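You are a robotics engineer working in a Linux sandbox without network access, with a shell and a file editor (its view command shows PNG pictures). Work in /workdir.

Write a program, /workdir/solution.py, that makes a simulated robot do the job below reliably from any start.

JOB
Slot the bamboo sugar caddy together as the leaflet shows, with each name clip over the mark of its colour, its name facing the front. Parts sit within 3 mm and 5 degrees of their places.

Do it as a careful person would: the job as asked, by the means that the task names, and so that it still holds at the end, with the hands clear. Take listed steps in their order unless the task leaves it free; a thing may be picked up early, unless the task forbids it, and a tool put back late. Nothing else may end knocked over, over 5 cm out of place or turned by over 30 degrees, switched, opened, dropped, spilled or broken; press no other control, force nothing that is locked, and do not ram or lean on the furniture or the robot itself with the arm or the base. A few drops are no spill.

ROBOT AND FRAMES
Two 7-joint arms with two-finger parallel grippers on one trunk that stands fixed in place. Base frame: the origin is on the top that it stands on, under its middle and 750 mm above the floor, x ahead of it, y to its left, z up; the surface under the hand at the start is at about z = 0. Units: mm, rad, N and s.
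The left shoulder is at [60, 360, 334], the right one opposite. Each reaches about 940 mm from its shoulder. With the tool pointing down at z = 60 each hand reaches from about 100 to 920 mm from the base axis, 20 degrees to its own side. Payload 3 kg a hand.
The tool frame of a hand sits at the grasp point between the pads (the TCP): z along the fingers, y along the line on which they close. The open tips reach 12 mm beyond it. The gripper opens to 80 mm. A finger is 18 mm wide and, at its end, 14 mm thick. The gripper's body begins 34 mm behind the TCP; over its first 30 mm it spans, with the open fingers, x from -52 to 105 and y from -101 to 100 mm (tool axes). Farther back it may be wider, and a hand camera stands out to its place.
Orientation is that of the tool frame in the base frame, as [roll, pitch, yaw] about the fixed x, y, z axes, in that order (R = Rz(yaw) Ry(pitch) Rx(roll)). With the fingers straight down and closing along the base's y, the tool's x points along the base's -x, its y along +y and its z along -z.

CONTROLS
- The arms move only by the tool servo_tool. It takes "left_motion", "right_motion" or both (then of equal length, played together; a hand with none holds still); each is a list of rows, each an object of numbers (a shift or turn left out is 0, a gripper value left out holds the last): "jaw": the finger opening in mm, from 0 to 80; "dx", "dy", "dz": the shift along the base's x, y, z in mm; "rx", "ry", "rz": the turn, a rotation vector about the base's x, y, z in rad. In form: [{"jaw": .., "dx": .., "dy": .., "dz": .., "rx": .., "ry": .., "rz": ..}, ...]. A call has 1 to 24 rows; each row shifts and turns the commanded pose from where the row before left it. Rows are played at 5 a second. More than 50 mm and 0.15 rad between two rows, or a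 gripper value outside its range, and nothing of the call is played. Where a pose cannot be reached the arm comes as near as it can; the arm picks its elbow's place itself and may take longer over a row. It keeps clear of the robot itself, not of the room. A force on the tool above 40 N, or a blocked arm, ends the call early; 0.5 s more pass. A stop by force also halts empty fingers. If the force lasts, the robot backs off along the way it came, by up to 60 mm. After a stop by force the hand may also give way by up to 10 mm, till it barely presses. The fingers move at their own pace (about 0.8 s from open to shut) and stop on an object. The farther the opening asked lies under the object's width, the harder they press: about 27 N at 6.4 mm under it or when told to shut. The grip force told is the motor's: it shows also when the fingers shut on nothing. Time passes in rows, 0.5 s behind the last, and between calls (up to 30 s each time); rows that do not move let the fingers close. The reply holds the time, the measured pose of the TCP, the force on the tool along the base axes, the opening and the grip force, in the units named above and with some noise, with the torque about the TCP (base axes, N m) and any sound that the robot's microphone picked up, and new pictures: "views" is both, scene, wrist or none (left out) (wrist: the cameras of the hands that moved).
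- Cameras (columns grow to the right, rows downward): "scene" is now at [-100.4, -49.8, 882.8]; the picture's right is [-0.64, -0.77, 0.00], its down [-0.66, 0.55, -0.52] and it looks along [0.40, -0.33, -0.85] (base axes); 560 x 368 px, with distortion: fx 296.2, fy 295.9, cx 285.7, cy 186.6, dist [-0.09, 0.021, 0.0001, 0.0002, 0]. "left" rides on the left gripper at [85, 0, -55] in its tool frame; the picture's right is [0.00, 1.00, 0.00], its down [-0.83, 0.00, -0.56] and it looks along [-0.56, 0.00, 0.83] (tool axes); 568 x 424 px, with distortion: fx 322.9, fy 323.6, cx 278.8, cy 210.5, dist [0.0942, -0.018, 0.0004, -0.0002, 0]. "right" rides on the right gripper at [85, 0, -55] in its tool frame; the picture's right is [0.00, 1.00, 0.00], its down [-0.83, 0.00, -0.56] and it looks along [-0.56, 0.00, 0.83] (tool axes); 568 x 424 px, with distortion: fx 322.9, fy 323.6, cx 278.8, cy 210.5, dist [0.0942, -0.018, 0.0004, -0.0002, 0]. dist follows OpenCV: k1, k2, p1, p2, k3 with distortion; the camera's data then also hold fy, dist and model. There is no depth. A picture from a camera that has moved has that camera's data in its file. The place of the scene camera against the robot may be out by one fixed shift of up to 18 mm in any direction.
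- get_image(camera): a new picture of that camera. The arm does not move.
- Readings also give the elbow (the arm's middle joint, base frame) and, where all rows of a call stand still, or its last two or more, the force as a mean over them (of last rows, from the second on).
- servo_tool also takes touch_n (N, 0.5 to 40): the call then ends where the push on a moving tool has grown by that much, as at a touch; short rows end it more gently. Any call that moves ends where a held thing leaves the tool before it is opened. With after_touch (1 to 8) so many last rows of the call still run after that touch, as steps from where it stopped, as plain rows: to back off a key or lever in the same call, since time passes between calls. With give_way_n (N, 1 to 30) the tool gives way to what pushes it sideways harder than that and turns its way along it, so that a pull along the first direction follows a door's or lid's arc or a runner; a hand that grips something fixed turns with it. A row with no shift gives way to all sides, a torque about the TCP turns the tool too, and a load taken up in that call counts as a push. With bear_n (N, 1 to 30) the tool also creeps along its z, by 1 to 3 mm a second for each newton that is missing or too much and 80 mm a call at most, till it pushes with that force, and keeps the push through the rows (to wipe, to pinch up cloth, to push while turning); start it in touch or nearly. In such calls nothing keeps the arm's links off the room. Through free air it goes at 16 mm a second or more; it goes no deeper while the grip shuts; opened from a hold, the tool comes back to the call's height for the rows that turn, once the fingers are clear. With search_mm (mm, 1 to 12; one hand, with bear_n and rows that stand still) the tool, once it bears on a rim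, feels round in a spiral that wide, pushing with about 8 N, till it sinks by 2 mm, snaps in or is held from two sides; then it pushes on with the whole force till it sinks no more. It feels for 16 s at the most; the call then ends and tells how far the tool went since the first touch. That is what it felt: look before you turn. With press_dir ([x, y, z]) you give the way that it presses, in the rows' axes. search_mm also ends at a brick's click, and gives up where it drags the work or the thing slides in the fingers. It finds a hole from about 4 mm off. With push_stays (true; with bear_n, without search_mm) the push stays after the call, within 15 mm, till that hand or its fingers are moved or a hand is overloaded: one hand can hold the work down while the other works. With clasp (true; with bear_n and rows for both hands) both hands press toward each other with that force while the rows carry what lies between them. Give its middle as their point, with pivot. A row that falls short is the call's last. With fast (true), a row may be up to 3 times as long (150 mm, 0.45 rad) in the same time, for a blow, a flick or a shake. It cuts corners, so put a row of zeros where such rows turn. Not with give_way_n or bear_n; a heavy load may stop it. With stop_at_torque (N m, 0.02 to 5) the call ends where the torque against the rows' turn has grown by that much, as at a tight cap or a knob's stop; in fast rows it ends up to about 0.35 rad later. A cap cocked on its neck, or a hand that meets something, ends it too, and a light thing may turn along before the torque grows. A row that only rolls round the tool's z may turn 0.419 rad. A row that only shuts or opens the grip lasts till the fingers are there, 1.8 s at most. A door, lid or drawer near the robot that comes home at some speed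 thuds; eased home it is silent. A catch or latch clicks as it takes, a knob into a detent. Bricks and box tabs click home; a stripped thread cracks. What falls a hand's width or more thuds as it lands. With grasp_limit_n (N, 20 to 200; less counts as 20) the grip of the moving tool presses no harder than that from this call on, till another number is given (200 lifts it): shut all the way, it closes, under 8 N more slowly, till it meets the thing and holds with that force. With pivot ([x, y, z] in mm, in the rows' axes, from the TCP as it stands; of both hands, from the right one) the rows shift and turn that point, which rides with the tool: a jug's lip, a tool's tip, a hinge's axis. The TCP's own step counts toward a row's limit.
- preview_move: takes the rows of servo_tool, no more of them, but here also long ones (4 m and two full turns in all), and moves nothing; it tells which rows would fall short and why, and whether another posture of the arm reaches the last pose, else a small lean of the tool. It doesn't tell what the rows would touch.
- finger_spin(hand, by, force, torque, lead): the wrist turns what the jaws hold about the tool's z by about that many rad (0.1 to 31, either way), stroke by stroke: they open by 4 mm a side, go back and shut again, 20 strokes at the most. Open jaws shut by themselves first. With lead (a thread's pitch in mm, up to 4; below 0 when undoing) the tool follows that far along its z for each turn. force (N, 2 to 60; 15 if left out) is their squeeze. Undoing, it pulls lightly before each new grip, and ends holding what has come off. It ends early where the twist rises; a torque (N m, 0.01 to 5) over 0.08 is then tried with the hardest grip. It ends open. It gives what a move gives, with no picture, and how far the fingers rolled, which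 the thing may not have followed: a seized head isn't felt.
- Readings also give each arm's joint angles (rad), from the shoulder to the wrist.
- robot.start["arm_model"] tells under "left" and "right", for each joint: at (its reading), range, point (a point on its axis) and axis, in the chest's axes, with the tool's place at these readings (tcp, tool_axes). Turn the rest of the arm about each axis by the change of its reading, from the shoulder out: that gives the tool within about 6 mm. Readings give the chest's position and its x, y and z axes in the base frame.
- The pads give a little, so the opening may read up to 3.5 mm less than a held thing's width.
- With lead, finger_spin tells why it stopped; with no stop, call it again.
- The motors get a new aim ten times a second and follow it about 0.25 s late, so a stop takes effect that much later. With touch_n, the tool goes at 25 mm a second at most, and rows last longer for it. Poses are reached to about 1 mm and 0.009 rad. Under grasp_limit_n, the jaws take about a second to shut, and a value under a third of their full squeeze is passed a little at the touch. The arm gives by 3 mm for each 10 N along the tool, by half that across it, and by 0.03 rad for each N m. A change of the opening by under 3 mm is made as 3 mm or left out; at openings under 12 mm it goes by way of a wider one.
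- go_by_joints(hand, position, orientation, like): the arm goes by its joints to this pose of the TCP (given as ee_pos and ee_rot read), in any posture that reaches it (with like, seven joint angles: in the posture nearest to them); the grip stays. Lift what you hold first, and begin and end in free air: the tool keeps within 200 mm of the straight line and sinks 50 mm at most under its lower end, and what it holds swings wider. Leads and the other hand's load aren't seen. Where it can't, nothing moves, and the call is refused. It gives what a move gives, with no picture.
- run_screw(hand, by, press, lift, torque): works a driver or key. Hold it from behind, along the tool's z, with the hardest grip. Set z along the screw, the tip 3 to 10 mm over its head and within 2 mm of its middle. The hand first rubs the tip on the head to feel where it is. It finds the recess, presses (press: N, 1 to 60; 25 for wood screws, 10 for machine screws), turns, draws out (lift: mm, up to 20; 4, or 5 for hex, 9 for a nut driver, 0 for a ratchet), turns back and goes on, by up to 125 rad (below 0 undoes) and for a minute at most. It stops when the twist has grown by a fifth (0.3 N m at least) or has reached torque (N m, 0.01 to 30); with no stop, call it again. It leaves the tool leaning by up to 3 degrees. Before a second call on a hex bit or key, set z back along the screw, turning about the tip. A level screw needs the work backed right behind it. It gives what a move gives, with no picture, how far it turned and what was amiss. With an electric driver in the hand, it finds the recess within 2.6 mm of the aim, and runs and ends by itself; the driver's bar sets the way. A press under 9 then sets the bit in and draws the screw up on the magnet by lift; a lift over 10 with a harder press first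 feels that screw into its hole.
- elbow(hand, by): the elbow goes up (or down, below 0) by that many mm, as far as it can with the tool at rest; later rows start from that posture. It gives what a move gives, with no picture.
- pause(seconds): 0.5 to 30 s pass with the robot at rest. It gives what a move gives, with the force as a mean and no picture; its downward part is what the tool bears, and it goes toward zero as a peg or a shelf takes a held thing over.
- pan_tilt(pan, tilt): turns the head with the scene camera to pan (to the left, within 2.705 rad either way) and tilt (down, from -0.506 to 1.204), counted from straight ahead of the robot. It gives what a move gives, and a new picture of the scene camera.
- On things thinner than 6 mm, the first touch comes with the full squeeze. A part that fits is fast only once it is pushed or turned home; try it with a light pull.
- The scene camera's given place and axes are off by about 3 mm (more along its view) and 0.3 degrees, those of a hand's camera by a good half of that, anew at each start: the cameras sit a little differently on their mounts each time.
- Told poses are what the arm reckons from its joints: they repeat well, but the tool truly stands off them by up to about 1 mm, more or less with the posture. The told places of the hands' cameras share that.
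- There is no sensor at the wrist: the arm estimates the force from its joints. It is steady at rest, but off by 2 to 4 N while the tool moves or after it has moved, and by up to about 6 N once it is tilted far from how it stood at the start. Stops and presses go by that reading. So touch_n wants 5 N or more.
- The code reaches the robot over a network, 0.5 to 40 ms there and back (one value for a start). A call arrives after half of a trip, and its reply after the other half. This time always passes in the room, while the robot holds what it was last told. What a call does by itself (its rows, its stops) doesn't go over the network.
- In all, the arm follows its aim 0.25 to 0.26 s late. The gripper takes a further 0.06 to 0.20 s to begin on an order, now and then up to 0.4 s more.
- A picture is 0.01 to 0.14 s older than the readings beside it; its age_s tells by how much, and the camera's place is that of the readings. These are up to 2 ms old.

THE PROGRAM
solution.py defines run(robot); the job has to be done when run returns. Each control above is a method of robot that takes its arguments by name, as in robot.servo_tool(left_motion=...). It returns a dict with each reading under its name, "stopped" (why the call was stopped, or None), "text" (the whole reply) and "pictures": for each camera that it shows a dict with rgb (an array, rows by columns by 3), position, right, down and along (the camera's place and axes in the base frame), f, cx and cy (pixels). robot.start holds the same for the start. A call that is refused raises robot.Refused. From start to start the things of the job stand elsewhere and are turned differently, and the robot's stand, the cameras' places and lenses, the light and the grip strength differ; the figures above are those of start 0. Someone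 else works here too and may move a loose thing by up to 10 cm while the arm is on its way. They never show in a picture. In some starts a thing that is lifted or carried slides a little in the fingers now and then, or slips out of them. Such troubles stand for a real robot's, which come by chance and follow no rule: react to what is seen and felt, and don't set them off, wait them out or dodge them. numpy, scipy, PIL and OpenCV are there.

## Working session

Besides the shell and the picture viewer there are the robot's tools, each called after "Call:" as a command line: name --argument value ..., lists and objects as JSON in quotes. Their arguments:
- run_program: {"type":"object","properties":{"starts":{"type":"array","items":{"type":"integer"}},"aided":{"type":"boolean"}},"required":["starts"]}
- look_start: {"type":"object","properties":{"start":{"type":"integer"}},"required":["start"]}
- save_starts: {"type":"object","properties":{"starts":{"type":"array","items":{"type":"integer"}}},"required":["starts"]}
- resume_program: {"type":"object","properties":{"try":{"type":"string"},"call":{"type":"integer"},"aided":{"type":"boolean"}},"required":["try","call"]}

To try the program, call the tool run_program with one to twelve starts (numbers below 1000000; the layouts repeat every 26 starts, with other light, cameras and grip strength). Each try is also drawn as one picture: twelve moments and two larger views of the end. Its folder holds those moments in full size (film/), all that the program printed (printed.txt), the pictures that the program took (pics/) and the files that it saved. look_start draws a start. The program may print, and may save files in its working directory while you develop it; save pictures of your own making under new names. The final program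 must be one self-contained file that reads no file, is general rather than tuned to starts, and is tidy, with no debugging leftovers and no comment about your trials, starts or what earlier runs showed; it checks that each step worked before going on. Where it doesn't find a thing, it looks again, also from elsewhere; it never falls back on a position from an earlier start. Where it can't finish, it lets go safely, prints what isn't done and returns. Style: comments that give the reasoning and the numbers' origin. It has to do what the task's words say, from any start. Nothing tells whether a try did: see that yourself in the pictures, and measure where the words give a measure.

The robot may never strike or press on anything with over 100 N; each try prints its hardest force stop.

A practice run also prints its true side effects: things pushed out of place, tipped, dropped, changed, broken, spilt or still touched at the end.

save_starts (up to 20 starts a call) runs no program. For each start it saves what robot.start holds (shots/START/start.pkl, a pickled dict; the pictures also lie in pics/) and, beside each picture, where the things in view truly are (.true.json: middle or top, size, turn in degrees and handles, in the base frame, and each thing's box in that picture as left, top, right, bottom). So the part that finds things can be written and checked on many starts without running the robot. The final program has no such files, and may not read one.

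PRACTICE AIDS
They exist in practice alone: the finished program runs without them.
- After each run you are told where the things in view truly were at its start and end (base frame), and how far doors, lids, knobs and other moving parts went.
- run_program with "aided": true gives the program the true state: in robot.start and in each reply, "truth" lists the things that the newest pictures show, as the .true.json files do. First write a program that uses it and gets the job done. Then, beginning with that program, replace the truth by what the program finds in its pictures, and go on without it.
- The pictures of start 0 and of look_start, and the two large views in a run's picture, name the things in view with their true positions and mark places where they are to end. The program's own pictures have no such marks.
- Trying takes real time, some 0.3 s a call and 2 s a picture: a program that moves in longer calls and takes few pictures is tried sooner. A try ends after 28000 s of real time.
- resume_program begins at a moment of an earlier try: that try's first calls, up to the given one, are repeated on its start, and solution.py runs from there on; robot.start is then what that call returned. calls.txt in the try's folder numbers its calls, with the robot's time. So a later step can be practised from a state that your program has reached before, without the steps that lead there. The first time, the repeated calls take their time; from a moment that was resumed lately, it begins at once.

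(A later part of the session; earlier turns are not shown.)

Call:
run_program --starts '[104,107,109,112,115,117,118,119,123,124,126,128]'

```text
start 104: the program ran to its end; ended at 602 s after 384 calls; force stops 0; side effects: none; picture: runs/033_start104/film.png
truly, at the start (base frame, mm): caddy base middle [276.0, -513.0, 84.0], turned 88.0 degrees; low cross wall middle [430.0, -228.0, 38.0], turned 88.0 degrees; middle cross wall middle [280.0, -223.0, 51.0], turned 88.0 degrees; high cross wall middle [200.0, -221.0, 63.0], turned 88.0 degrees; header sign middle [360.0, -226.0, 40.0], turned 88.0 degrees; name clip middle [442.0, -503.0, 39.0], turned 88.0 degrees; name clip middle [437.0, -643.0, 39.0], turned 88.0 degrees; name clip middle [444.0, -433.0, 39.0], turned 88.0 degrees; name clip middle [440.0, -573.0, 39.0], turned 88.0 degrees; clip rail middle [441.0, -538.0, 28.0], turned 88.0 degrees; long grey board middle [306.0, -514.0, 4.0], turned 88.0 degrees; wall holder middle [315.0, -224.0, 17.0], turned 88.0 degrees; fin holder middle [278.0, -784.0, 17.0], turned 88.0 degrees
truly, at the end (base frame, mm): caddy base middle [276.0, -513.0, 84.0], turned 88.0 degrees; stepped fin middle [275.0, -571.0, 69.0], turned 178.0 degrees; stepped fin middle [277.0, -513.0, 69.0], turned 178.0 degrees; stepped fin middle [278.0, -456.0, 69.0], turned 178.0 degrees; low cross wall middle [358.0, -516.0, 49.0], turned 89.0 degrees; middle cross wall middle [276.0, -514.0, 62.0], turned -92.0 degrees; high cross wall middle [194.0, -511.0, 74.0], turned -92.0 degrees; header sign middle [194.0, -511.0, 152.0], turned -92.0 degrees; name clip middle [356.0, -603.0, 65.0], turned 89.0 degrees; name clip middle [358.0, -544.0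, 65.0], turned 89.0 degrees; name clip middle [359.0, -486.0, 65.0], turned 89.0 degrees; name clip middle [360.0, -430.0, 65.0], turned 88.0 degrees; clip rail middle [441.0, -538.0, 28.0], turned 88.0 degrees; long grey board middle [306.0, -514.0, 4.0], turned 88.0 degrees; fin holder middle [278.0, -783.0, 17.0], turned 88.0 degrees; wall holder middle [315.0, -224.0, 17.0], turned 88.0 degrees
All parts were seen in their places.

start 107: the program ran to its end; ended at 586 s after 378 calls; force stops 0; side effects: none; picture: runs/033_start107/film.png
truly, at the start (base frame, mm): caddy base middle [314.0, -422.0, 84.0], turned 88.0 degrees; stepped fin middle [312.0, -758.0, 71.0], turned 178.0 degrees; stepped fin middle [315.0, -693.0, 71.0], turned 178.0 degrees; stepped fin middle [317.0, -628.0, 71.0], turned 178.0 degrees; low cross wall middle [469.0, -138.0, 38.0], turned 88.0 degrees; middle cross wall middle [319.0, -132.0, 51.0], turned 88.0 degrees; high cross wall middle [239.0, -130.0, 63.0], turned 88.0 degrees; header sign middle [399.0, -135.0, 40.0], turned 88.0 degrees; name clip middle [479.0, -413.0, 39.0], turned 88.0 degrees; name clip middle [474.0, -553.0, 39.0], turned 88.0 degrees; name clip middle [482.0, -343.0, 39.0], turned 88.0 degrees; name clip middle [477.0, -483.0, 39.0], turned 88.0 degrees; clip rail middle [478.0, -448.0, 28.0], turned 88.0 degrees; long grey board middle [344.0, -423.0, 4.0], turned 88.0 degrees; fin holder middle [315.0, -693.0, 17.0], turned 88.0 degrees; wall holder middle [354.0, -134.0, 17.0], turned 88.0 degrees
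truly, at the end (base frame, mm): caddy base middle [314.0, -422.0, 84.0], turned 88.0 degrees; stepped fin middle [312.0, -480.0, 69.0], turned 178.0 degrees; stepped fin middle [314.0, -422.0, 69.0], turned 178.0 degrees; stepped fin middle [316.0, -364.0, 69.0], turned 178.0 degrees; low cross wall middle [396.0, -425.0, 49.0], turned 88.0 degrees; middle cross wall middle [314.0, -422.0, 62.0], turned -92.0 degrees; high cross wall middle [232.0, -420.0, 74.0], turned -92.0 degrees; header sign middle [232.0, -419.0, 152.0], turned -92.0 degrees; name clip middle [393.0, -512.0, 65.0], turned 88.0 degrees; name clip middle [395.0, -454.0, 65.0], turned 88.0 degrees; name clip middle [397.0, -396.0, 65.0], turned 88.0 degrees; name clip middle [399.0, -340.0, 65.0], turned 88.0 degrees; clip rail middle [479.0, -448.0, 28.0], turned 88.0 degrees; long grey board middle [344.0, -423.0, 4.0], turned 88.0 degrees; fin holder middle [315.0, -692.0, 17.0], turned 88.0 degrees; wall holder middle [354.0, -134.0, 17.0], turned 88.0 degrees
All parts were seen in their places.

start 109: the program ran to its end; ended at 576 s after 379 calls; force stops 0; side effects: none; picture: runs/033_start109/film.png
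truly, at the start (base frame, mm): caddy base middle [368.0, -471.0, 84.0], turned 87.0 degrees; stepped fin middle [366.0, -741.0, 71.0], turned 177.0 degrees; stepped fin middle [369.0, -676.0, 71.0], turned 177.0 degrees; low cross wall middle [527.0, -188.0, 38.0], turned 87.0 degrees; middle cross wall middle [377.0, -181.0, 51.0], turned 87.0 degrees; high cross wall middle [297.0, -177.0, 63.0], turned 87.0 degrees; header sign middle [457.0, -185.0, 40.0], turned 87.0 degrees; name clip middle [534.0, -464.0, 39.0], turned 87.0 degrees; name clip middle [527.0, -603.0, 39.0], turned 87.0 degrees; name clip middle [537.0, -394.0, 39.0], turned 87.0 degrees; name clip middle [531.0, -534.0, 39.0], turned 87.0 degrees; clip rail middle [532.0, -499.0, 28.0], turned 87.0 degrees; long grey board middle [398.0, -472.0, 4.0], turned 87.0 degrees; wall holder middle [412.0, -183.0, 17.0], turned 87.0 degrees; fin holder middle [366.0, -741.0, 17.0], turned 87.0 degrees
truly, at the end (base frame, mm): caddy base middle [368.0, -471.0, 84.0], turned 87.0 degrees; stepped fin middle [366.0, -529.0, 69.0], turned 177.0 degrees; stepped fin middle [369.0, -471.0, 69.0], turned 177.0 degrees; stepped fin middle [371.0, -413.0, 69.0], turned 177.0 degrees; low cross wall middle [450.0, -474.0, 49.0], turned 87.0 degrees; middle cross wall middle [369.0, -471.0, 62.0], turned -93.0 degrees; high cross wall middle [287.0, -467.0, 74.0], turned -93.0 degrees; header sign middle [286.0, -468.0, 152.0], turned -93.0 degrees; name clip middle [446.0, -561.0, 65.0], turned 87.0 degrees; name clip middle [449.0, -504.0, 65.0], turned 88.0 degrees; name clip middle [451.0, -446.0, 65.0], turned 87.0 degrees; name clip middle [454.0, -389.0, 65.0], turned 88.0 degrees; clip rail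 middle [532.0, -499.0, 28.0], turned 87.0 degrees; long grey board middle [398.0, -472.0, 4.0], turned 87.0 degrees; fin holder middle [366.0, -741.0, 17.0], turned 87.0 degrees; wall holder middle [412.0, -183.0, 17.0], turned 87.0 degrees
All parts were seen in their places.

start 112: the program ran to its end; ended at 573 s after 376 calls; force stops 0; side effects: none; picture: runs/033_start112/film.png
truly, at the start (base frame, mm): caddy base middle [362.0, -487.0, 84.0], turned 89.0 degrees; stepped fin middle [366.0, -823.0, 71.0], turned 179.0 degrees; stepped fin middle [367.0, -758.0, 71.0], turned 179.0 degrees; stepped fin middle [368.0, -693.0, 71.0], turned 179.0 degrees; low cross wall middle [512.0, -200.0, 38.0], turned 89.0 degrees; middle cross wall middle [362.0, -197.0, 51.0], turned 89.0 degrees; high cross wall middle [282.0, -196.0, 63.0], turned 89.0 degrees; header sign middle [442.0, -199.0, 40.0], turned 89.0 degrees; name clip middle [527.0, -475.0, 39.0], turned 89.0 degrees; name clip middle [525.0, -615.0, 39.0], turned 89.0 degrees; name clip middle [528.0, -405.0, 39.0], turned 89.0 degrees; name clip middle [526.0, -545.0, 39.0], turned 89.0 degrees; leaflet middle [39.0, -703.0, 133.0], turned 105.0 degrees; wall holder middle [397.0, -198.0, 17.0], turned 89.0 degrees; fin holder middle [367.0, -758.0, 17.0], turned 89.0 degrees
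truly, at the end (base frame, mm): caddy base middle [362.0, -488.0, 84.0], turned 89.0 degrees; stepped fin middle [361.0, -545.0, 69.0], turned 179.0 degrees; stepped fin middle [362.0, -488.0, 69.0], turned 179.0 degrees; stepped fin middle [363.0, -430.0, 69.0], turned 179.0 degrees; low cross wall middle [444.0, -489.0, 49.0], turned 89.0 degrees; middle cross wall middle [362.0, -488.0, 62.0], turned -91.0 degrees; high cross wall middle [280.0, -487.0, 74.0], turned -91.0 degrees; header sign middle [280.0, -487.0, 152.0], turned -91.0 degrees; name clip middle [443.0, -576.0, 65.0], turned 89.0 degrees; name clip middle [444.0, -518.0, 65.0], turned 89.0 degrees; name clip middle [445.0, -460.0, 65.0], turned 89.0 degrees; name clip middle [445.0, -403.0, 65.0], turned 90.0 degrees; clip rail middle [526.0, -510.0, 28.0], turned 89.0 degrees; long grey board middle [392.0, -488.0, 4.0], turned 89.0 degrees; fin holder middle [367.0, -758.0, 17.0], turned 89.0 degrees; wall holder middle [397.0, -198.0, 17.0], turned 89.0 degrees
All parts were seen in their places.

start 115: the program ran to its end; ended at 761 s after 467 calls; force stops 0; side effects: none; picture: runs/033_start115/film.png
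truly, at the start (base frame, mm): caddy base middle [325.0, -417.0, 84.0], turned 3.0 degrees; stepped fin middle [332.0, -728.0, 71.0], turned -180.0 degrees; stepped fin middle [332.0, -663.0, 71.0], turned -180.0 degrees; stepped fin middle [331.0, -598.0, 71.0], turned -180.0 degrees; low cross wall middle [464.0, -102.0, 38.0], turned 90.0 degrees; middle cross wall middle [314.0, -103.0, 51.0], turned 90.0 degrees; high cross wall middle [234.0, -103.0, 63.0], turned 90.0 degrees; header sign middle [394.0, -102.0, 40.0], turned 90.0 degrees; name clip middle [485.0, -377.0, 39.0], turned 90.0 degrees; name clip middle [486.0, -517.0, 39.0], turned 90.0 degrees; name clip middle [485.0, -307.0, 39.0], turned 90.0 degrees; name clip middle [486.0, -447.0, 39.0], turned 90.0 degrees; clip rail middle [486.0, -412.0, 28.0], turned 90.0 degrees; long grey board middle [350.0, -393.0, 4.0], turned 90.0 degrees; fin holder middle [332.0, -663.0, 17.0], turned 90.0 degrees; wall holder middle [349.0, -103.0, 17.0], turned 90.0 degrees
truly, at the end (base frame, mm): caddy base middle [325.0, -416.0, 84.0], turned 3.0 degrees; stepped fin middle [267.0, -420.0, 69.0], turned 94.0 degrees; stepped fin middle [325.0, -416.0, 69.0], turned 93.0 degrees; stepped fin middle [383.0, -413.0, 69.0], turned 93.0 degrees; low cross wall middle [330.0, -498.0, 49.0], turned 3.0 degrees; middle cross wall middle [325.0, -416.0, 62.0], turned 3.0 degrees; high cross wall middle [320.0, -335.0, 74.0], turned 4.0 degrees; header sign middle [320.0, -335.0, 152.0], turned 3.0 degrees; name clip middle [243.0, -503.0, 65.0], turned 3.0 degrees; name clip middle [300.0, -500.0, 65.0], turned 3.0 degrees; name clip middle [360.0, -497.0, 65.0], turned 3.0 degrees; name clip middle [418.0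, -493.0, 65.0], turned 3.0 degrees; fin holder middle [332.0, -663.0, 17.0], turned 90.0 degrees; long grey board middle [351.0, -393.0, 4.0], turned 90.0 degrees; clip rail middle [487.0, -412.0, 28.0], turned 91.0 degrees; leaflet middle [35.0, -735.0, 133.0], turned 84.0 degrees
All parts were seen in their places.

start 117: the program ran to its end; ended at 574 s after 380 calls; force stops 0; side effects: none; picture: runs/033_start117/film.png
truly, at the start (base frame, mm): caddy base middle [298.0, -503.0, 84.0], turned 91.0 degrees; stepped fin middle [312.0, -838.0, 71.0], turned -179.0 degrees; stepped fin middle [311.0, -773.0, 71.0], turned -179.0 degrees; stepped fin middle [310.0, -708.0, 71.0], turned -179.0 degrees; low cross wall middle [439.0, -211.0, 38.0], turned 91.0 degrees; middle cross wall middle [289.0, -213.0, 51.0], turned 91.0 degrees; high cross wall middle [209.0, -214.0, 63.0], turned 91.0 degrees; header sign middle [369.0, -212.0, 40.0], turned 91.0 degrees; name clip middle [462.0, -486.0, 39.0], turned 91.0 degrees; name clip middle [464.0, -626.0, 39.0], turned 91.0 degrees; name clip middle [462.0, -416.0, 39.0], turned 91.0 degrees; name clip middle [463.0, -556.0, 39.0], turned 91.0 degrees; clip rail middle [463.0, -521.0, 28.0], turned 91.0 degrees; long grey board middle [328.0, -502.0, 4.0], turned 91.0 degrees; wall holder middle [324.0, -212.0, 17.0], turned 91.0 degrees; fin holder middle [311.0, -773.0, 17.0], turned 91.0 degrees
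truly, at the end (base frame, mm): caddy base middle [298.0, -503.0, 84.0], turned 91.0 degrees; stepped fin middle [299.0, -561.0, 69.0], turned -179.0 degrees; stepped fin middle [298.0, -503.0, 69.0], turned -179.0 degrees; stepped fin middle [297.0, -445.0, 69.0], turned -179.0 degrees; low cross wall middle [380.0, -501.0, 49.0], turned 91.0 degrees; middle cross wall middle [298.0, -503.0, 62.0], turned -89.0 degrees; high cross wall middle [216.0, -504.0, 74.0], turned -89.0 degrees; header sign middle [216.0, -504.0, 152.0], turned -89.0 degrees; name clip middle [381.0, -588.0, 65.0], turned 91.0 degrees; name clip middle [380.0, -531.0, 65.0], turned 92.0 degrees; name clip middle [379.0, -474.0, 65.0], turned 91.0 degrees; name clip middle [378.0, -415.0, 65.0], turned 91.0 degrees; clip rail middle [462.0, -521.0, 28.0], turned 90.0 degrees; long grey board middle [328.0, -502.0, 4.0], turned 91.0 degrees; fin holder middle [311.0, -772.0, 17.0], turned 91.0 degrees; wall holder middle [324.0, -213.0, 17.0], turned 91.0 degrees
All parts were seen in their places.

start 118: the program ran to its end; ended at 564 s after 376 calls; force stops 0; side effects: none; picture: runs/033_start118/film.png
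truly, at the start (base frame, mm): caddy base middle [379.0, -517.0, 84.0], turned 91.0 degrees; stepped fin middle [393.0, -852.0, 71.0], turned -179.0 degrees; stepped fin middle [392.0, -787.0, 71.0], turned -179.0 degrees; stepped fin middle [391.0, -722.0, 71.0], turned -179.0 degrees; low cross wall middle [520.0, -225.0, 38.0], turned 91.0 degrees; middle cross wall middle [370.0, -227.0, 51.0], turned 91.0 degrees; high cross wall middle [290.0, -228.0, 63.0], turned 91.0 degrees; header sign middle [450.0, -226.0, 40.0], turned 91.0 degrees; name clip middle [544.0, -500.0, 39.0], turned 91.0 degrees; name clip middle [545.0, -640.0, 39.0], turned 91.0 degrees; name clip middle [543.0, -430.0, 39.0], turned 91.0 degrees; name clip middle [544.0, -570.0, 39.0], turned 91.0 degrees; long grey board middle [409.0, -517.0, 4.0], turned 91.0 degrees; clip rail middle [544.0, -535.0, 28.0], turned 91.0 degrees; wall holder middle [405.0, -227.0, 17.0], turned 91.0 degrees; fin holder middle [392.0, -787.0, 17.0], turned 91.0 degrees
truly, at the end (base frame, mm): caddy base middle [379.0, -517.0, 84.0], turned 91.0 degrees; stepped fin middle [380.0, -575.0, 69.0], turned -179.0 degrees; stepped fin middle [379.0, -517.0, 69.0], turned -179.0 degrees; stepped fin middle [378.0, -459.0, 69.0], turned -179.0 degrees; low cross wall middle [461.0, -517.0, 49.0], turned 91.0 degrees; middle cross wall middle [379.0, -517.0, 62.0], turned -89.0 degrees; high cross wall middle [297.0, -518.0, 74.0], turned -89.0 degrees; header sign middle [297.0, -519.0, 152.0], turned -89.0 degrees; name clip middle [462.0, -603.0, 65.0], turned 90.0 degrees; name clip middle [461.0, -546.0, 65.0], turned 91.0 degrees; name clip middle [460.0, -488.0, 65.0], turned 91.0 degrees; name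 clip middle [459.0, -430.0, 65.0], turned 91.0 degrees; clip rail middle [544.0, -535.0, 28.0], turned 91.0 degrees; long grey board middle [409.0, -517.0, 4.0], turned 91.0 degrees; fin holder middle [392.0, -787.0, 17.0], turned 91.0 degrees; wall holder middle [405.0, -227.0, 17.0], turned 91.0 degrees
All parts were seen in their places.

start 119: the program ran to its end; ended at 634 s after 398 calls; force stops 0; side effects: none; picture: runs/033_start119/film.png
truly, at the start (base frame, mm): caddy base middle [310.0, -412.0, 84.0], turned 90.0 degrees; stepped fin middle [322.0, -747.0, 71.0], turned -180.0 degrees; stepped fin middle [322.0, -682.0, 71.0], turned -180.0 degrees; stepped fin middle [321.0, -617.0, 71.0], turned -180.0 degrees; low cross wall middle [453.0, -121.0, 38.0], turned 90.0 degrees; middle cross wall middle [303.0, -122.0, 51.0], turned 90.0 degrees; high cross wall middle [223.0, -123.0, 63.0], turned 90.0 degrees; header sign middle [383.0, -122.0, 40.0], turned 90.0 degrees; name clip middle [475.0, -396.0, 39.0], turned 90.0 degrees; name clip middle [476.0, -536.0, 39.0], turned 90.0 degrees; name clip middle [475.0, -326.0, 39.0], turned 90.0 degrees; name clip middle [476.0, -466.0, 39.0], turned 90.0 degrees; clip rail middle [475.0, -431.0, 28.0], turned 90.0 degrees; long grey board middle [340.0, -412.0, 4.0], turned 90.0 degrees; fin holder middle [322.0, -682.0, 17.0], turned 90.0 degrees; wall holder middle [338.0, -122.0, 17.0], turned 90.0 degrees
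truly, at the end (base frame, mm): caddy base middle [310.0, -412.0, 84.0], turned 90.0 degrees; stepped fin middle [311.0, -471.0, 69.0], turned -180.0 degrees; stepped fin middle [310.0, -413.0, 69.0], turned -180.0 degrees; stepped fin middle [310.0, -355.0, 69.0], turned -180.0 degrees; low cross wall middle [392.0, -413.0, 49.0], turned 91.0 degrees; middle cross wall middle [311.0, -413.0, 62.0], turned -90.0 degrees; high cross wall middle [229.0, -413.0, 74.0], turned -90.0 degrees; header sign middle [228.0, -413.0, 152.0], turned -90.0 degrees; name clip middle [393.0, -499.0, 65.0], turned 91.0 degrees; name clip middle [392.0, -442.0, 65.0], turned 91.0 degrees; name clip middle [392.0, -384.0, 65.0], turned 91.0 degrees; name clip middle [391.0, -326.0, 65.0], turned 91.0 degrees; clip rail middle [474.0, -431.0, 28.0], turned 91.0 degrees; long grey board middle [340.0, -412.0, 4.0], turned 90.0 degrees; fin holder middle [322.0, -682.0, 17.0], turned 90.0 degrees; wall holder middle [338.0, -122.0, 17.0], turned 90.0 degrees
All parts were seen in their places.

start 123: the program ran to its end; ended at 621 s after 402 calls; force stops 0; side effects: none; picture: runs/033_start123/film.png
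truly, at the start (base frame, mm): caddy base middle [362.0, -496.0, 84.0], turned -7.0 degrees; stepped fin middle [380.0, -801.0, 71.0], turned 180.0 degrees; stepped fin middle [380.0, -736.0, 71.0], turned 180.0 degrees; stepped fin middle [381.0, -671.0, 71.0], turned 180.0 degrees; low cross wall middle [520.0, -177.0, 38.0], turned 90.0 degrees; middle cross wall middle [370.0, -176.0, 51.0], turned 90.0 degrees; high cross wall middle [290.0, -176.0, 63.0], turned 90.0 degrees; header sign middle [450.0, -177.0, 40.0], turned 90.0 degrees; name clip middle [538.0, -453.0, 39.0], turned 90.0 degrees; name clip middle [537.0, -593.0, 39.0], turned 90.0 degrees; name clip middle [538.0, -383.0, 39.0], turned 90.0 degrees; name clip middle [537.0, -523.0, 39.0], turned 90.0 degrees; long grey board middle [402.0, -466.0, 4.0], turned 90.0 degrees; clip rail middle [537.0, -488.0, 28.0], turned 90.0 degrees; wall holder middle [405.0, -176.0, 17.0], turned 90.0 degrees; fin holder middle [380.0, -736.0, 17.0], turned 90.0 degrees
truly, at the end (base frame, mm): caddy base middle [362.0, -496.0, 84.0], turned -7.0 degrees; stepped fin middle [305.0, -488.0, 69.0], turned 83.0 degrees; stepped fin middle [362.0, -496.0, 69.0], turned 83.0 degrees; stepped fin middle [420.0, -504.0, 69.0], turned 83.0 degrees; low cross wall middle [352.0, -577.0, 49.0], turned -7.0 degrees; middle cross wall middle [362.0, -496.0, 62.0], turned -7.0 degrees; high cross wall middle [373.0, -414.0, 74.0], turned -7.0 degrees; header sign middle [373.0, -415.0, 152.0], turned -7.0 degrees; name clip middle [266.0, -566.0, 65.0], turned -7.0 degrees; name clip middle [324.0, -574.0, 65.0], turned -7.0 degrees; name clip middle [381.0, -581.0, 65.0], turned -7.0 degrees; name clip middle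 [439.0, -589.0, 65.0], turned -7.0 degrees; fin holder middle [380.0, -736.0, 17.0], turned 90.0 degrees; long grey board middle [403.0, -466.0, 4.0], turned 90.0 degrees; leaflet middle [41.0, -704.0, 133.0], turned 102.0 degrees; clip rail middle [537.0, -488.0, 28.0], turned 89.0 degrees
All parts were seen in their places.

start 124: the program ran to its end; ended at 572 s after 377 calls; force stops 0; side effects: none; picture: runs/033_start124/film.png
truly, at the start (base frame, mm): caddy base middle [340.0, -413.0, 84.0], turned 91.0 degrees; stepped fin middle [357.0, -748.0, 71.0], turned -179.0 degrees; stepped fin middle [355.0, -683.0, 71.0], turned -179.0 degrees; stepped fin middle [354.0, -618.0, 71.0], turned -179.0 degrees; low cross wall middle [478.0, -120.0, 38.0], turned 91.0 degrees; middle cross wall middle [328.0, -123.0, 51.0], turned 91.0 degrees; high cross wall middle [248.0, -125.0, 63.0], turned 91.0 degrees; header sign middle [408.0, -122.0, 40.0], turned 91.0 degrees; name clip middle [504.0, -395.0, 39.0], turned 91.0 degrees; name clip middle [507.0, -535.0, 39.0], turned 91.0 degrees; name clip middle [503.0, -325.0, 39.0], turned 91.0 degrees; name clip middle [506.0, -465.0, 39.0], turned 91.0 degrees; wall holder middle [363.0, -123.0, 17.0], turned 91.0 degrees; clip rail middle [505.0, -430.0, 28.0], turned 91.0 degrees; fin holder middle [355.0, -683.0, 17.0], turned 91.0 degrees; long grey board middle [369.0, -412.0, 4.0], turned 91.0 degrees
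truly, at the end (base frame, mm): caddy base middle [340.0, -413.0, 84.0], turned 91.0 degrees; stepped fin middle [341.0, -471.0, 69.0], turned -179.0 degrees; stepped fin middle [340.0, -413.0, 69.0], turned -179.0 degrees; stepped fin middle [339.0, -355.0, 69.0], turned -179.0 degrees; low cross wall middle [422.0, -412.0, 49.0], turned 91.0 degrees; middle cross wall middle [340.0, -413.0, 62.0], turned -89.0 degrees; high cross wall middle [258.0, -415.0, 74.0], turned -89.0 degrees; header sign middle [258.0, -415.0, 152.0], turned -89.0 degrees; name clip middle [424.0, -499.0, 65.0], turned 91.0 degrees; name clip middle [423.0, -440.0, 65.0], turned 91.0 degrees; name clip middle [422.0, -384.0, 65.0], turned 91.0 degrees; name clip middle [420.0, -325.0, 65.0], turned 91.0 degrees; clip rail middle [504.0, -430.0, 28.0], turned 91.0 degrees; long grey board middle [370.0, -412.0, 4.0], turned 91.0 degrees; fin holder middle [355.0, -683.0, 17.0], turned 91.0 degrees; wall holder middle [363.0, -123.0, 17.0], turned 91.0 degrees
All parts were seen in their places.

start 126: the program ran to its end; ended at 573 s after 376 calls; force stops 0; side effects: none; picture: runs/033_start126/film.png
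truly, at the start (base frame, mm): caddy base middle [328.0, -429.0, 84.0], turned 89.0 degrees; stepped fin middle [332.0, -764.0, 71.0], turned 179.0 degrees; stepped fin middle [333.0, -699.0, 71.0], turned 179.0 degrees; stepped fin middle [334.0, -634.0, 71.0], turned 179.0 degrees; low cross wall middle [478.0, -142.0, 38.0], turned 89.0 degrees; middle cross wall middle [328.0, -139.0, 51.0], turned 89.0 degrees; high cross wall middle [248.0, -137.0, 63.0], turned 89.0 degrees; header sign middle [408.0, -140.0, 40.0], turned 89.0 degrees; name clip middle [493.0, -417.0, 39.0], turned 89.0 degrees; name clip middle [490.0, -557.0, 39.0], turned 89.0 degrees; name clip middle [494.0, -347.0, 39.0], turned 89.0 degrees; name clip middle [492.0, -487.0, 39.0], turned 89.0 degrees; long grey board middle [358.0, -429.0, 4.0], turned 89.0 degrees; clip rail middle [492.0, -452.0, 28.0], turned 89.0 degrees; wall holder middle [363.0, -140.0, 17.0], turned 89.0 degrees; fin holder middle [333.0, -699.0, 17.0], turned 89.0 degrees
truly, at the end (base frame, mm): caddy base middle [328.0, -429.0, 84.0], turned 89.0 degrees; stepped fin middle [327.0, -487.0, 69.0], turned 179.0 degrees; stepped fin middle [328.0, -429.0, 69.0], turned 179.0 degrees; stepped fin middle [329.0, -371.0, 69.0], turned 179.0 degrees; low cross wall middle [410.0, -430.0, 49.0], turned 89.0 degrees; middle cross wall middle [328.0, -428.0, 62.0], turned -91.0 degrees; high cross wall middle [246.0, -427.0, 74.0], turned -91.0 degrees; header sign middle [246.0, -427.0, 152.0], turned -91.0 degrees; name clip middle [409.0, -518.0, 65.0], turned 89.0 degrees; name clip middle [409.0, -460.0, 65.0], turned 89.0 degrees; name clip middle [411.0, -402.0, 65.0], turned 89.0 degrees; name clip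 middle [412.0, -344.0, 65.0], turned 89.0 degrees; clip rail middle [492.0, -452.0, 28.0], turned 89.0 degrees; long grey board middle [358.0, -429.0, 4.0], turned 89.0 degrees; fin holder middle [333.0, -699.0, 17.0], turned 89.0 degrees; wall holder middle [363.0, -140.0, 17.0], turned 89.0 degrees
All parts were seen in their places.

start 128: the program ran to its end; ended at 613 s after 380 calls; force stops 0; side effects: none; picture: runs/033_start128/film.png
truly, at the start (base frame, mm): caddy base middle [318.0, -420.0, 84.0], turned 90.0 degrees; stepped fin middle [328.0, -755.0, 71.0], turned -180.0 degrees; stepped fin middle [328.0, -690.0, 71.0], turned -180.0 degrees; stepped fin middle [328.0, -625.0, 71.0], turned -180.0 degrees; low cross wall middle [462.0, -130.0, 38.0], turned 90.0 degrees; middle cross wall middle [312.0, -130.0, 51.0], turned 90.0 degrees; high cross wall middle [232.0, -130.0, 63.0], turned 90.0 degrees; header sign middle [392.0, -130.0, 40.0], turned 90.0 degrees; name clip middle [483.0, -405.0, 39.0], turned 90.0 degrees; name clip middle [483.0, -545.0, 39.0], turned 90.0 degrees; name clip middle [482.0, -335.0, 39.0], turned 90.0 degrees; name clip middle [483.0, -475.0, 39.0], turned 90.0 degrees; clip rail middle [483.0, -440.0, 28.0], turned 90.0 degrees; long grey board middle [348.0, -420.0, 4.0], turned 90.0 degrees; fin holder middle [328.0, -690.0, 17.0], turned 90.0 degrees; wall holder middle [347.0, -130.0, 17.0], turned 90.0 degrees
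truly, at the end (base frame, mm): caddy base middle [318.0, -420.0, 84.0], turned 90.0 degrees; stepped fin middle [318.0, -478.0, 69.0], turned -180.0 degrees; stepped fin middle [318.0, -420.0, 69.0], turned -180.0 degrees; stepped fin middle [318.0, -362.0, 69.0], turned -180.0 degrees; low cross wall middle [400.0, -419.0, 49.0], turned 90.0 degrees; middle cross wall middle [318.0, -420.0, 62.0], turned -90.0 degrees; high cross wall middle [236.0, -419.0, 74.0], turned -90.0 degrees; header sign middle [236.0, -420.0, 152.0], turned -90.0 degrees; name clip middle [400.0, -507.0, 65.0], turned 90.0 degrees; name clip middle [400.0, -448.0, 65.0], turned 90.0 degrees; name clip middle [400.0, -392.0, 65.0], turned 90.0 degrees; name clip middle [400.0, -334.0, 65.0], turned 90.0 degrees; clip rail middle [482.0, -440.0, 28.0], turned 90.0 degrees; long grey board middle [348.0, -420.0, 4.0], turned 90.0 degrees; fin holder middle [328.0, -690.0, 17.0], turned 90.0 degrees; wall holder middle [347.0, -130.0, 17.0], turned 90.0 degrees
All parts were seen in their places.
```

```bash
cd /workdir && ls runs/033_start104/film | head -20; ls runs/033_start104/pics/*.png | tail -3; python3 -c "
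from PIL import Image; print(Image.open('runs/033_start104/film.png').size)"
```

```text
00_0s.png
01_54s.png
02_82s.png
03_106s.png
04_134s.png
05_166s.png
06_200s.png
07_254s.png
08_316s.png
09_397s.png
10_491s.png
11_602s.png
runs/033_start104/pics/420_right.png
runs/033_start104/pics/421_left.png
runs/033_start104/pics/426_right.png
(1280, 1000)
```

View /workdir/runs/033_start115/film.png

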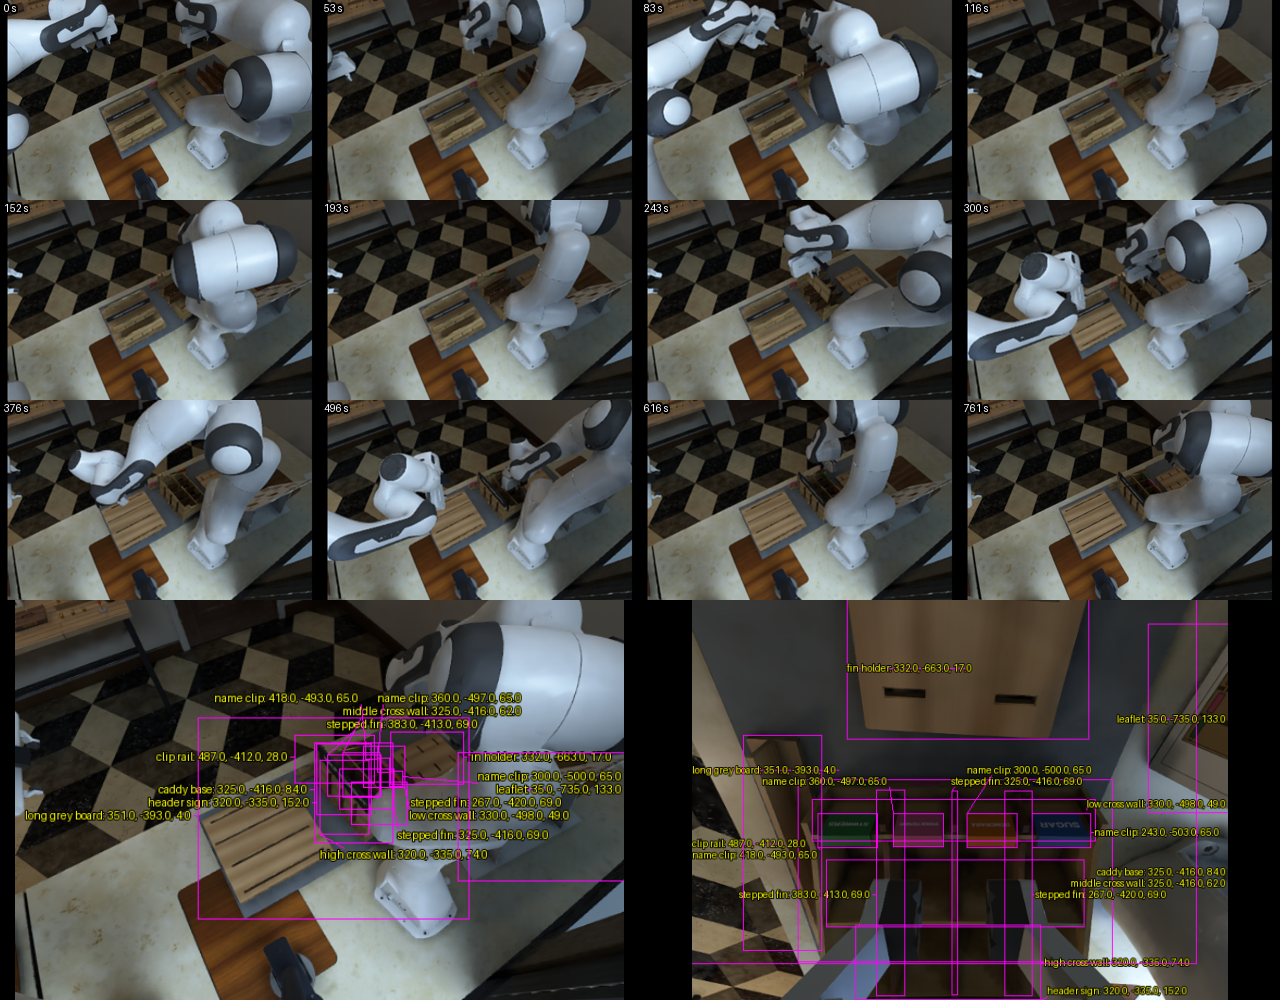

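```bash
cd /workdir && cat > ends.py <<'EOF'
import sys, glob, cv2, numpy as np
ims=[]
for d in sorted(glob.glob(f'runs/{sys.argv[1]}_start*'), key=lambda d:int(d.split('start')[1])):
    f=sorted(glob.glob(d+'/pics/*_right.png'))[-1]
    im=cv2.imread(f)[::-1,::-1][100:330,60:510].astype(float)
    im=255*np.clip(im/np.percentile(im,99),0,1)**0.7
    im=cv2.resize(im.astype(np.uint8),None,fx=1.4,fy=1.4,interpolation=cv2.INTER_CUBIC)
    cv2.putText(im,d.split('start')[1],(5,25),0,0.8,(0,255,255),2); ims.append(im)
while len(ims)%3: ims.append(ims[0]*0)
cv2.imwrite('pics/m.png',np.vstack([np.hstack(ims[i:i+3]) for i in range(0,len(ims),3)]))
EOF
python3 ends.py 033
```

```text
(no output)
```

View /workdir/pics/m.png

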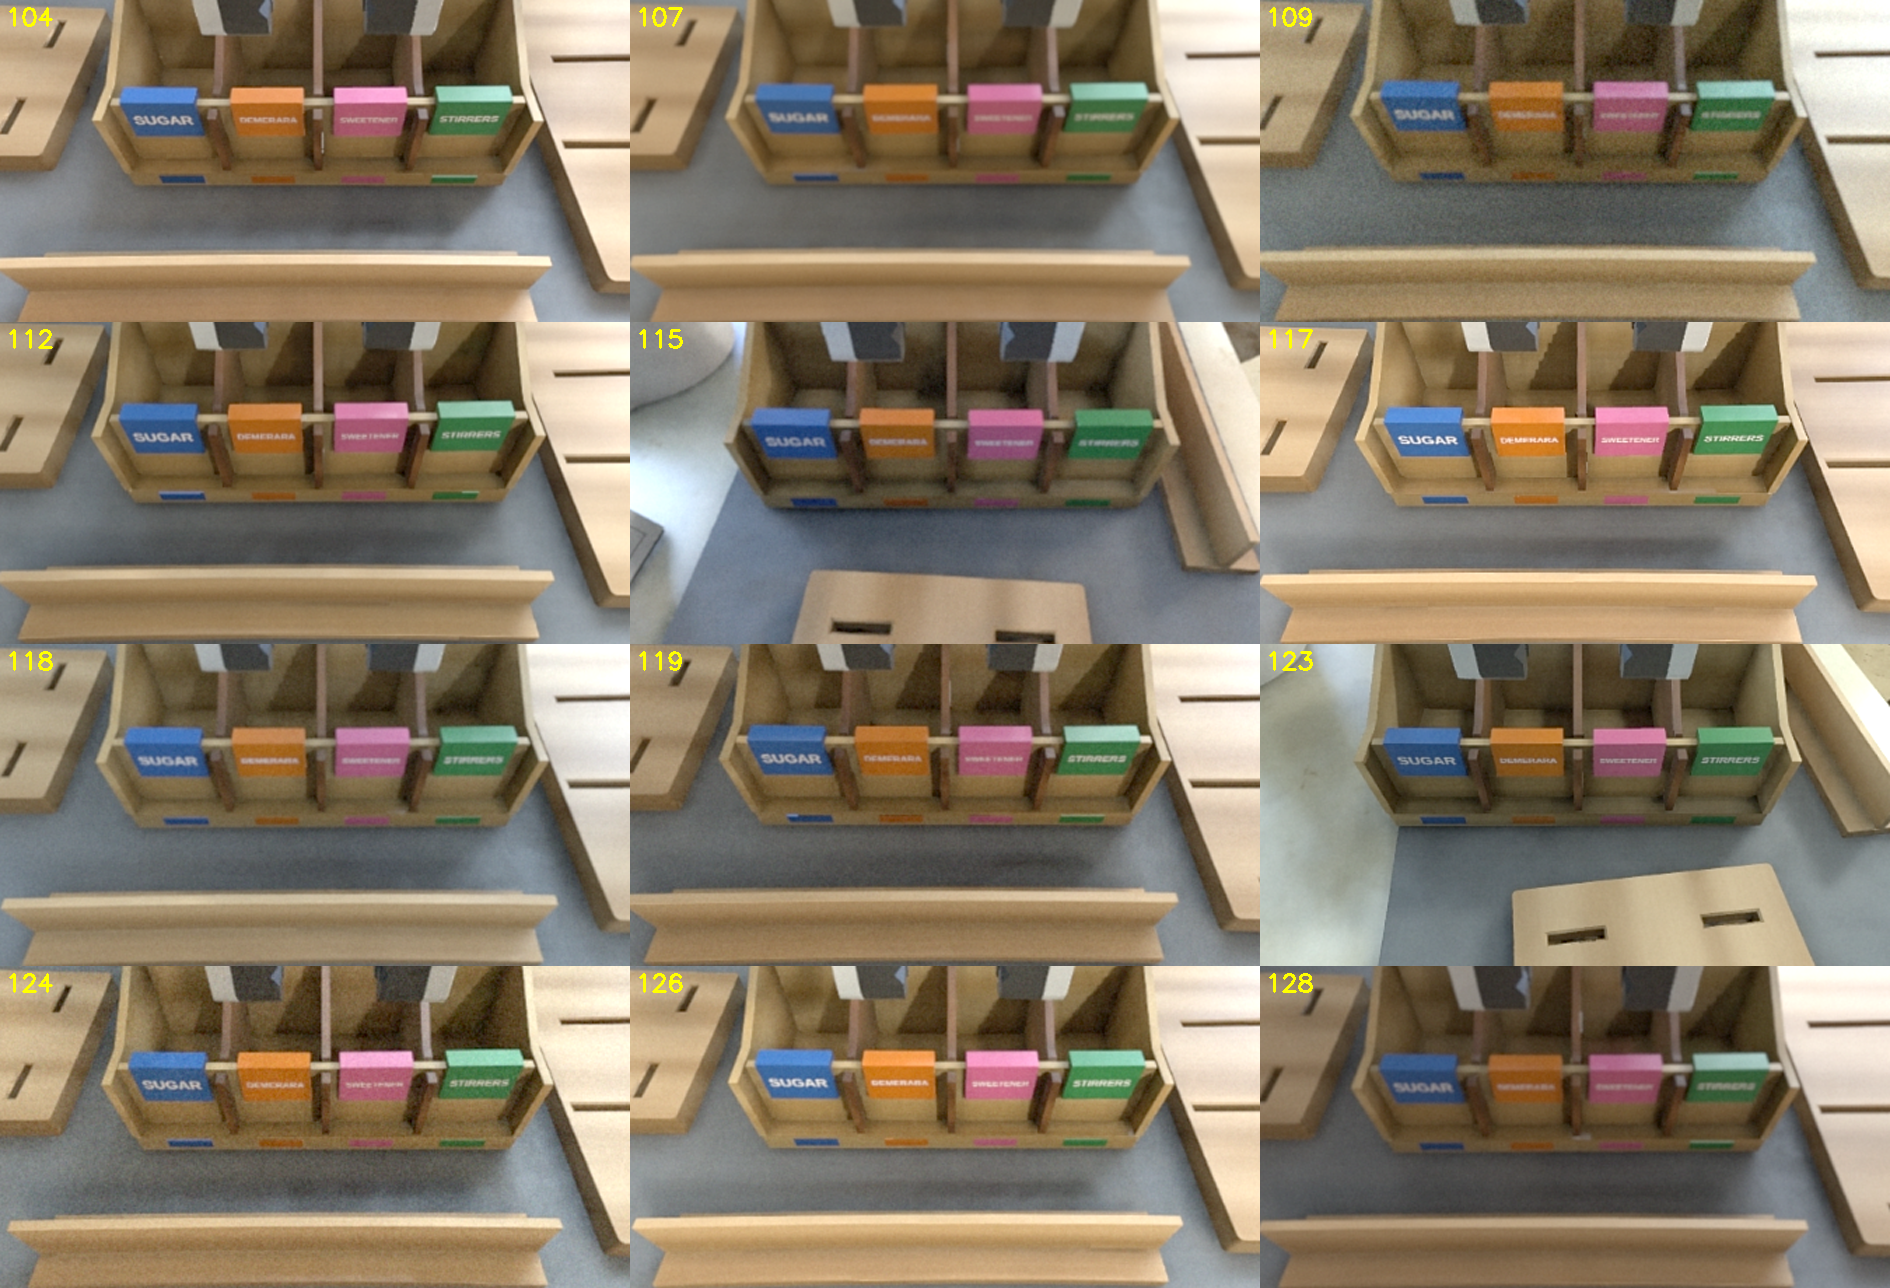

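```bash
cd /workdir && python3 - <<'EOF'
import glob, cv2, numpy as np
d='runs/033_start117'
L=sorted(glob.glob(d+'/pics/*_left.png')); R=sorted(glob.glob(d+'/pics/*_right.png'))
print(len(L),len(R))
def ld(f):
    im=cv2.imread(f).astype(float); im=255*np.clip(im/np.percentile(im,99),0,1)**0.7
    im=im.astype(np.uint8); cv2.putText(im,f.split('/')[-1],(5,25),0,0.6,(0,255,255),2); return im
fs=[R[1],R[4],L[-1],R[-2],R[-3],R[-4]]
d='runs/033_start123'
L=sorted(glob.glob(d+'/pics/*_left.png')); R=sorted(glob.glob(d+'/pics/*_right.png'))
fs+=[L[-1],R[-2],R[-3]]
ims=[ld(f) for f in fs]
cv2.imwrite('pics/m.png',np.vstack([np.hstack(ims[i:i+3]) for i in range(0,len(ims),3)]))
EOF
ls pics | head -40
```

```text
41 75
m.png
m19.png
rt0.png
rt1.png
rt2.png
sc0.png
sc1.png
sc2.png
```

View /workdir/pics/m.png

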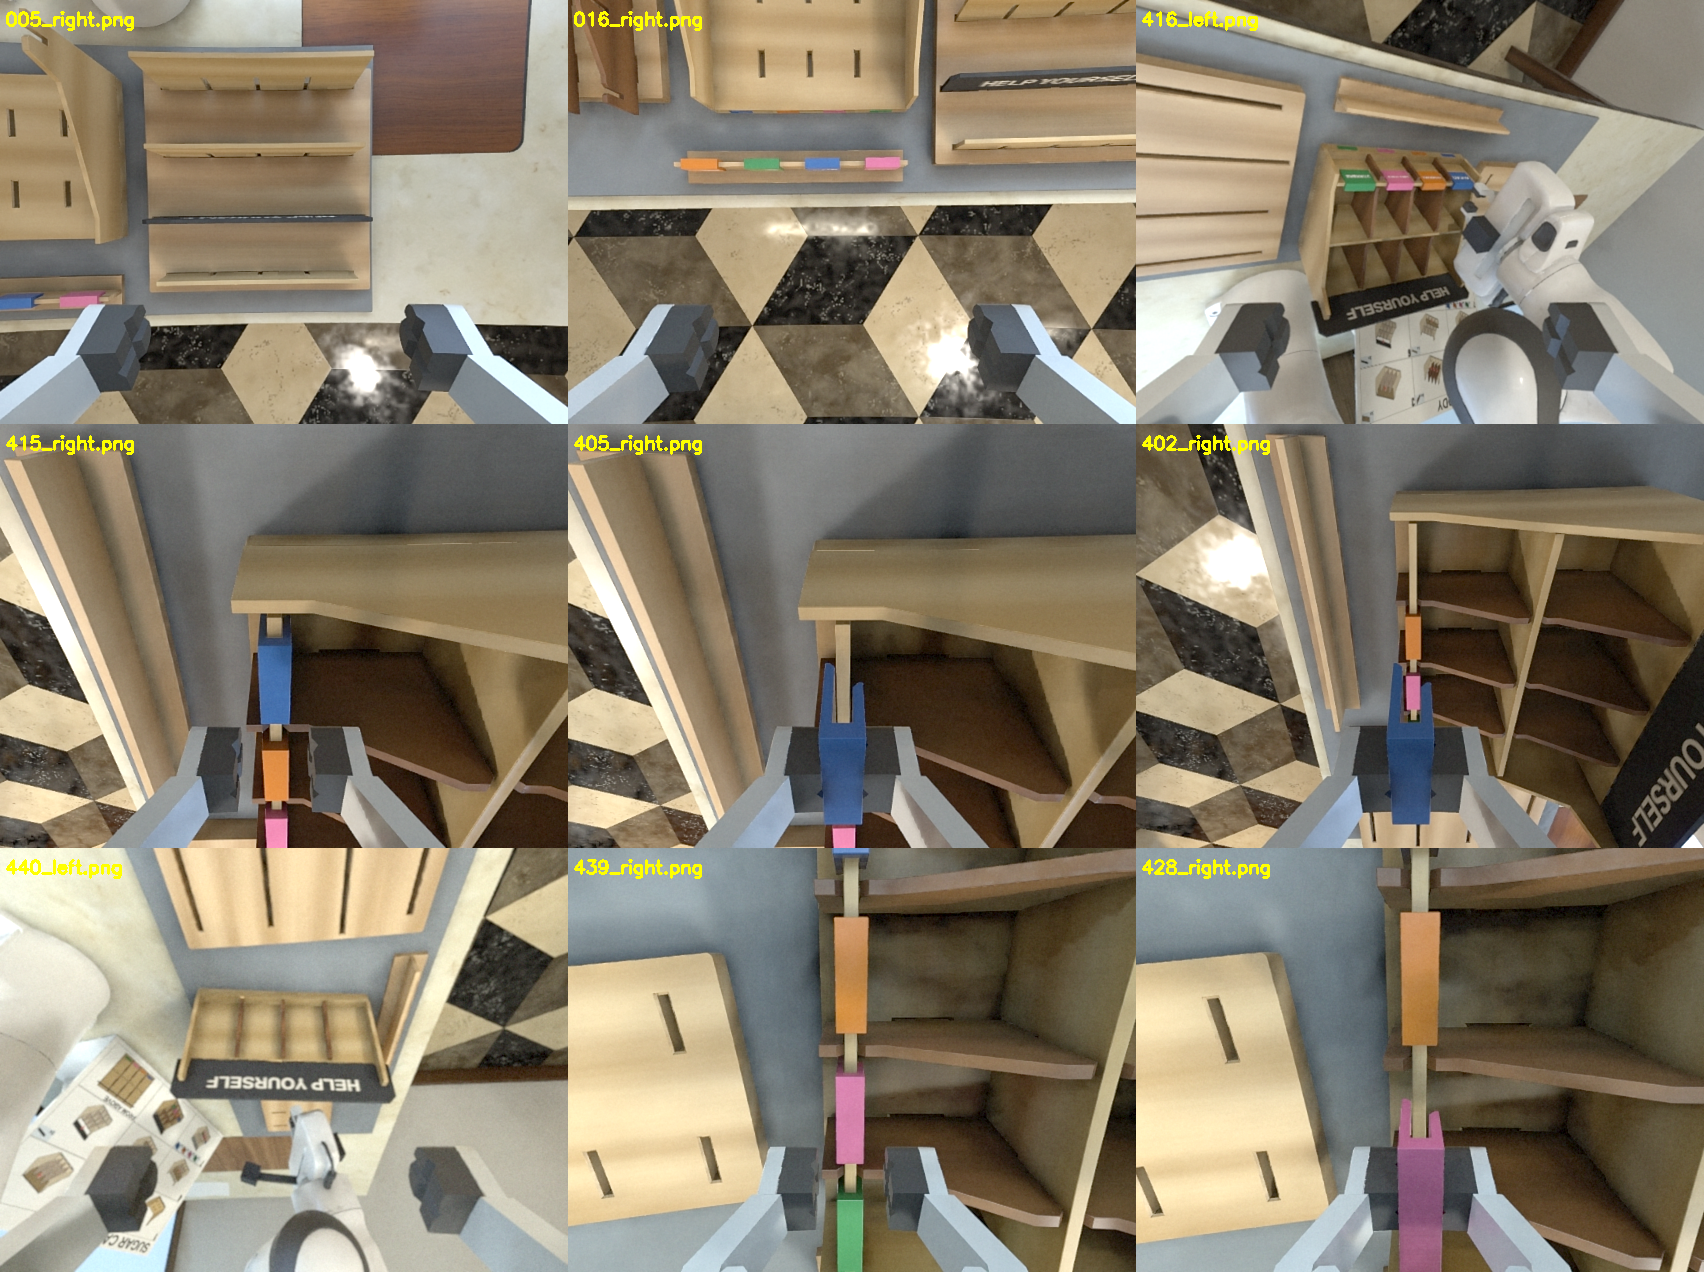

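```bash
cd /workdir && ls runs/033_start119 | head; sed -n 40,60p runs/033_start119/calls.txt | cut -c1-200; for d in runs/033_*; do echo $d $(grep -c . $d/calls.txt) $(grep -c get_image $d/calls.txt) $(grep -ci "thud" $d/calls.txt); done
```

```text
calls.txt
film
film.png
pics
printed.txt
solution.py
40 90.2 s servo_tool
41 91.3 s servo_tool
42 92.8 s servo_tool
43 94.0 s servo_tool
44 94.0 s get_image
45 95.5 s servo_tool
46 97.2 s servo_tool
47 98.7 s servo_tool
48 98.8 s get_image
49 98.9 s get_image
50 100.8 s servo_tool
51 104.0 s servo_tool
52 106.3 s go_by_joints
53 107.4 s pause
54 107.4 s get_image
55 109.3 s servo_tool
56 109.3 s get_image
57 112.4 s servo_tool
58 113.9 s servo_tool
59 114.0 s get_image
60 115.9 s servo_tool
runs/033_start104 384 114 0
runs/033_start107 378 114 0
runs/033_start109 379 114 0
runs/033_start112 376 114 0
runs/033_start115 467 137 0
runs/033_start117 380 114 0
runs/033_start118 376 114 0
runs/033_start119 398 119 0
runs/033_start123 402 122 0
runs/033_start124 377 114 0
runs/033_start126 376 114 0
runs/033_start128 380 114 0
```

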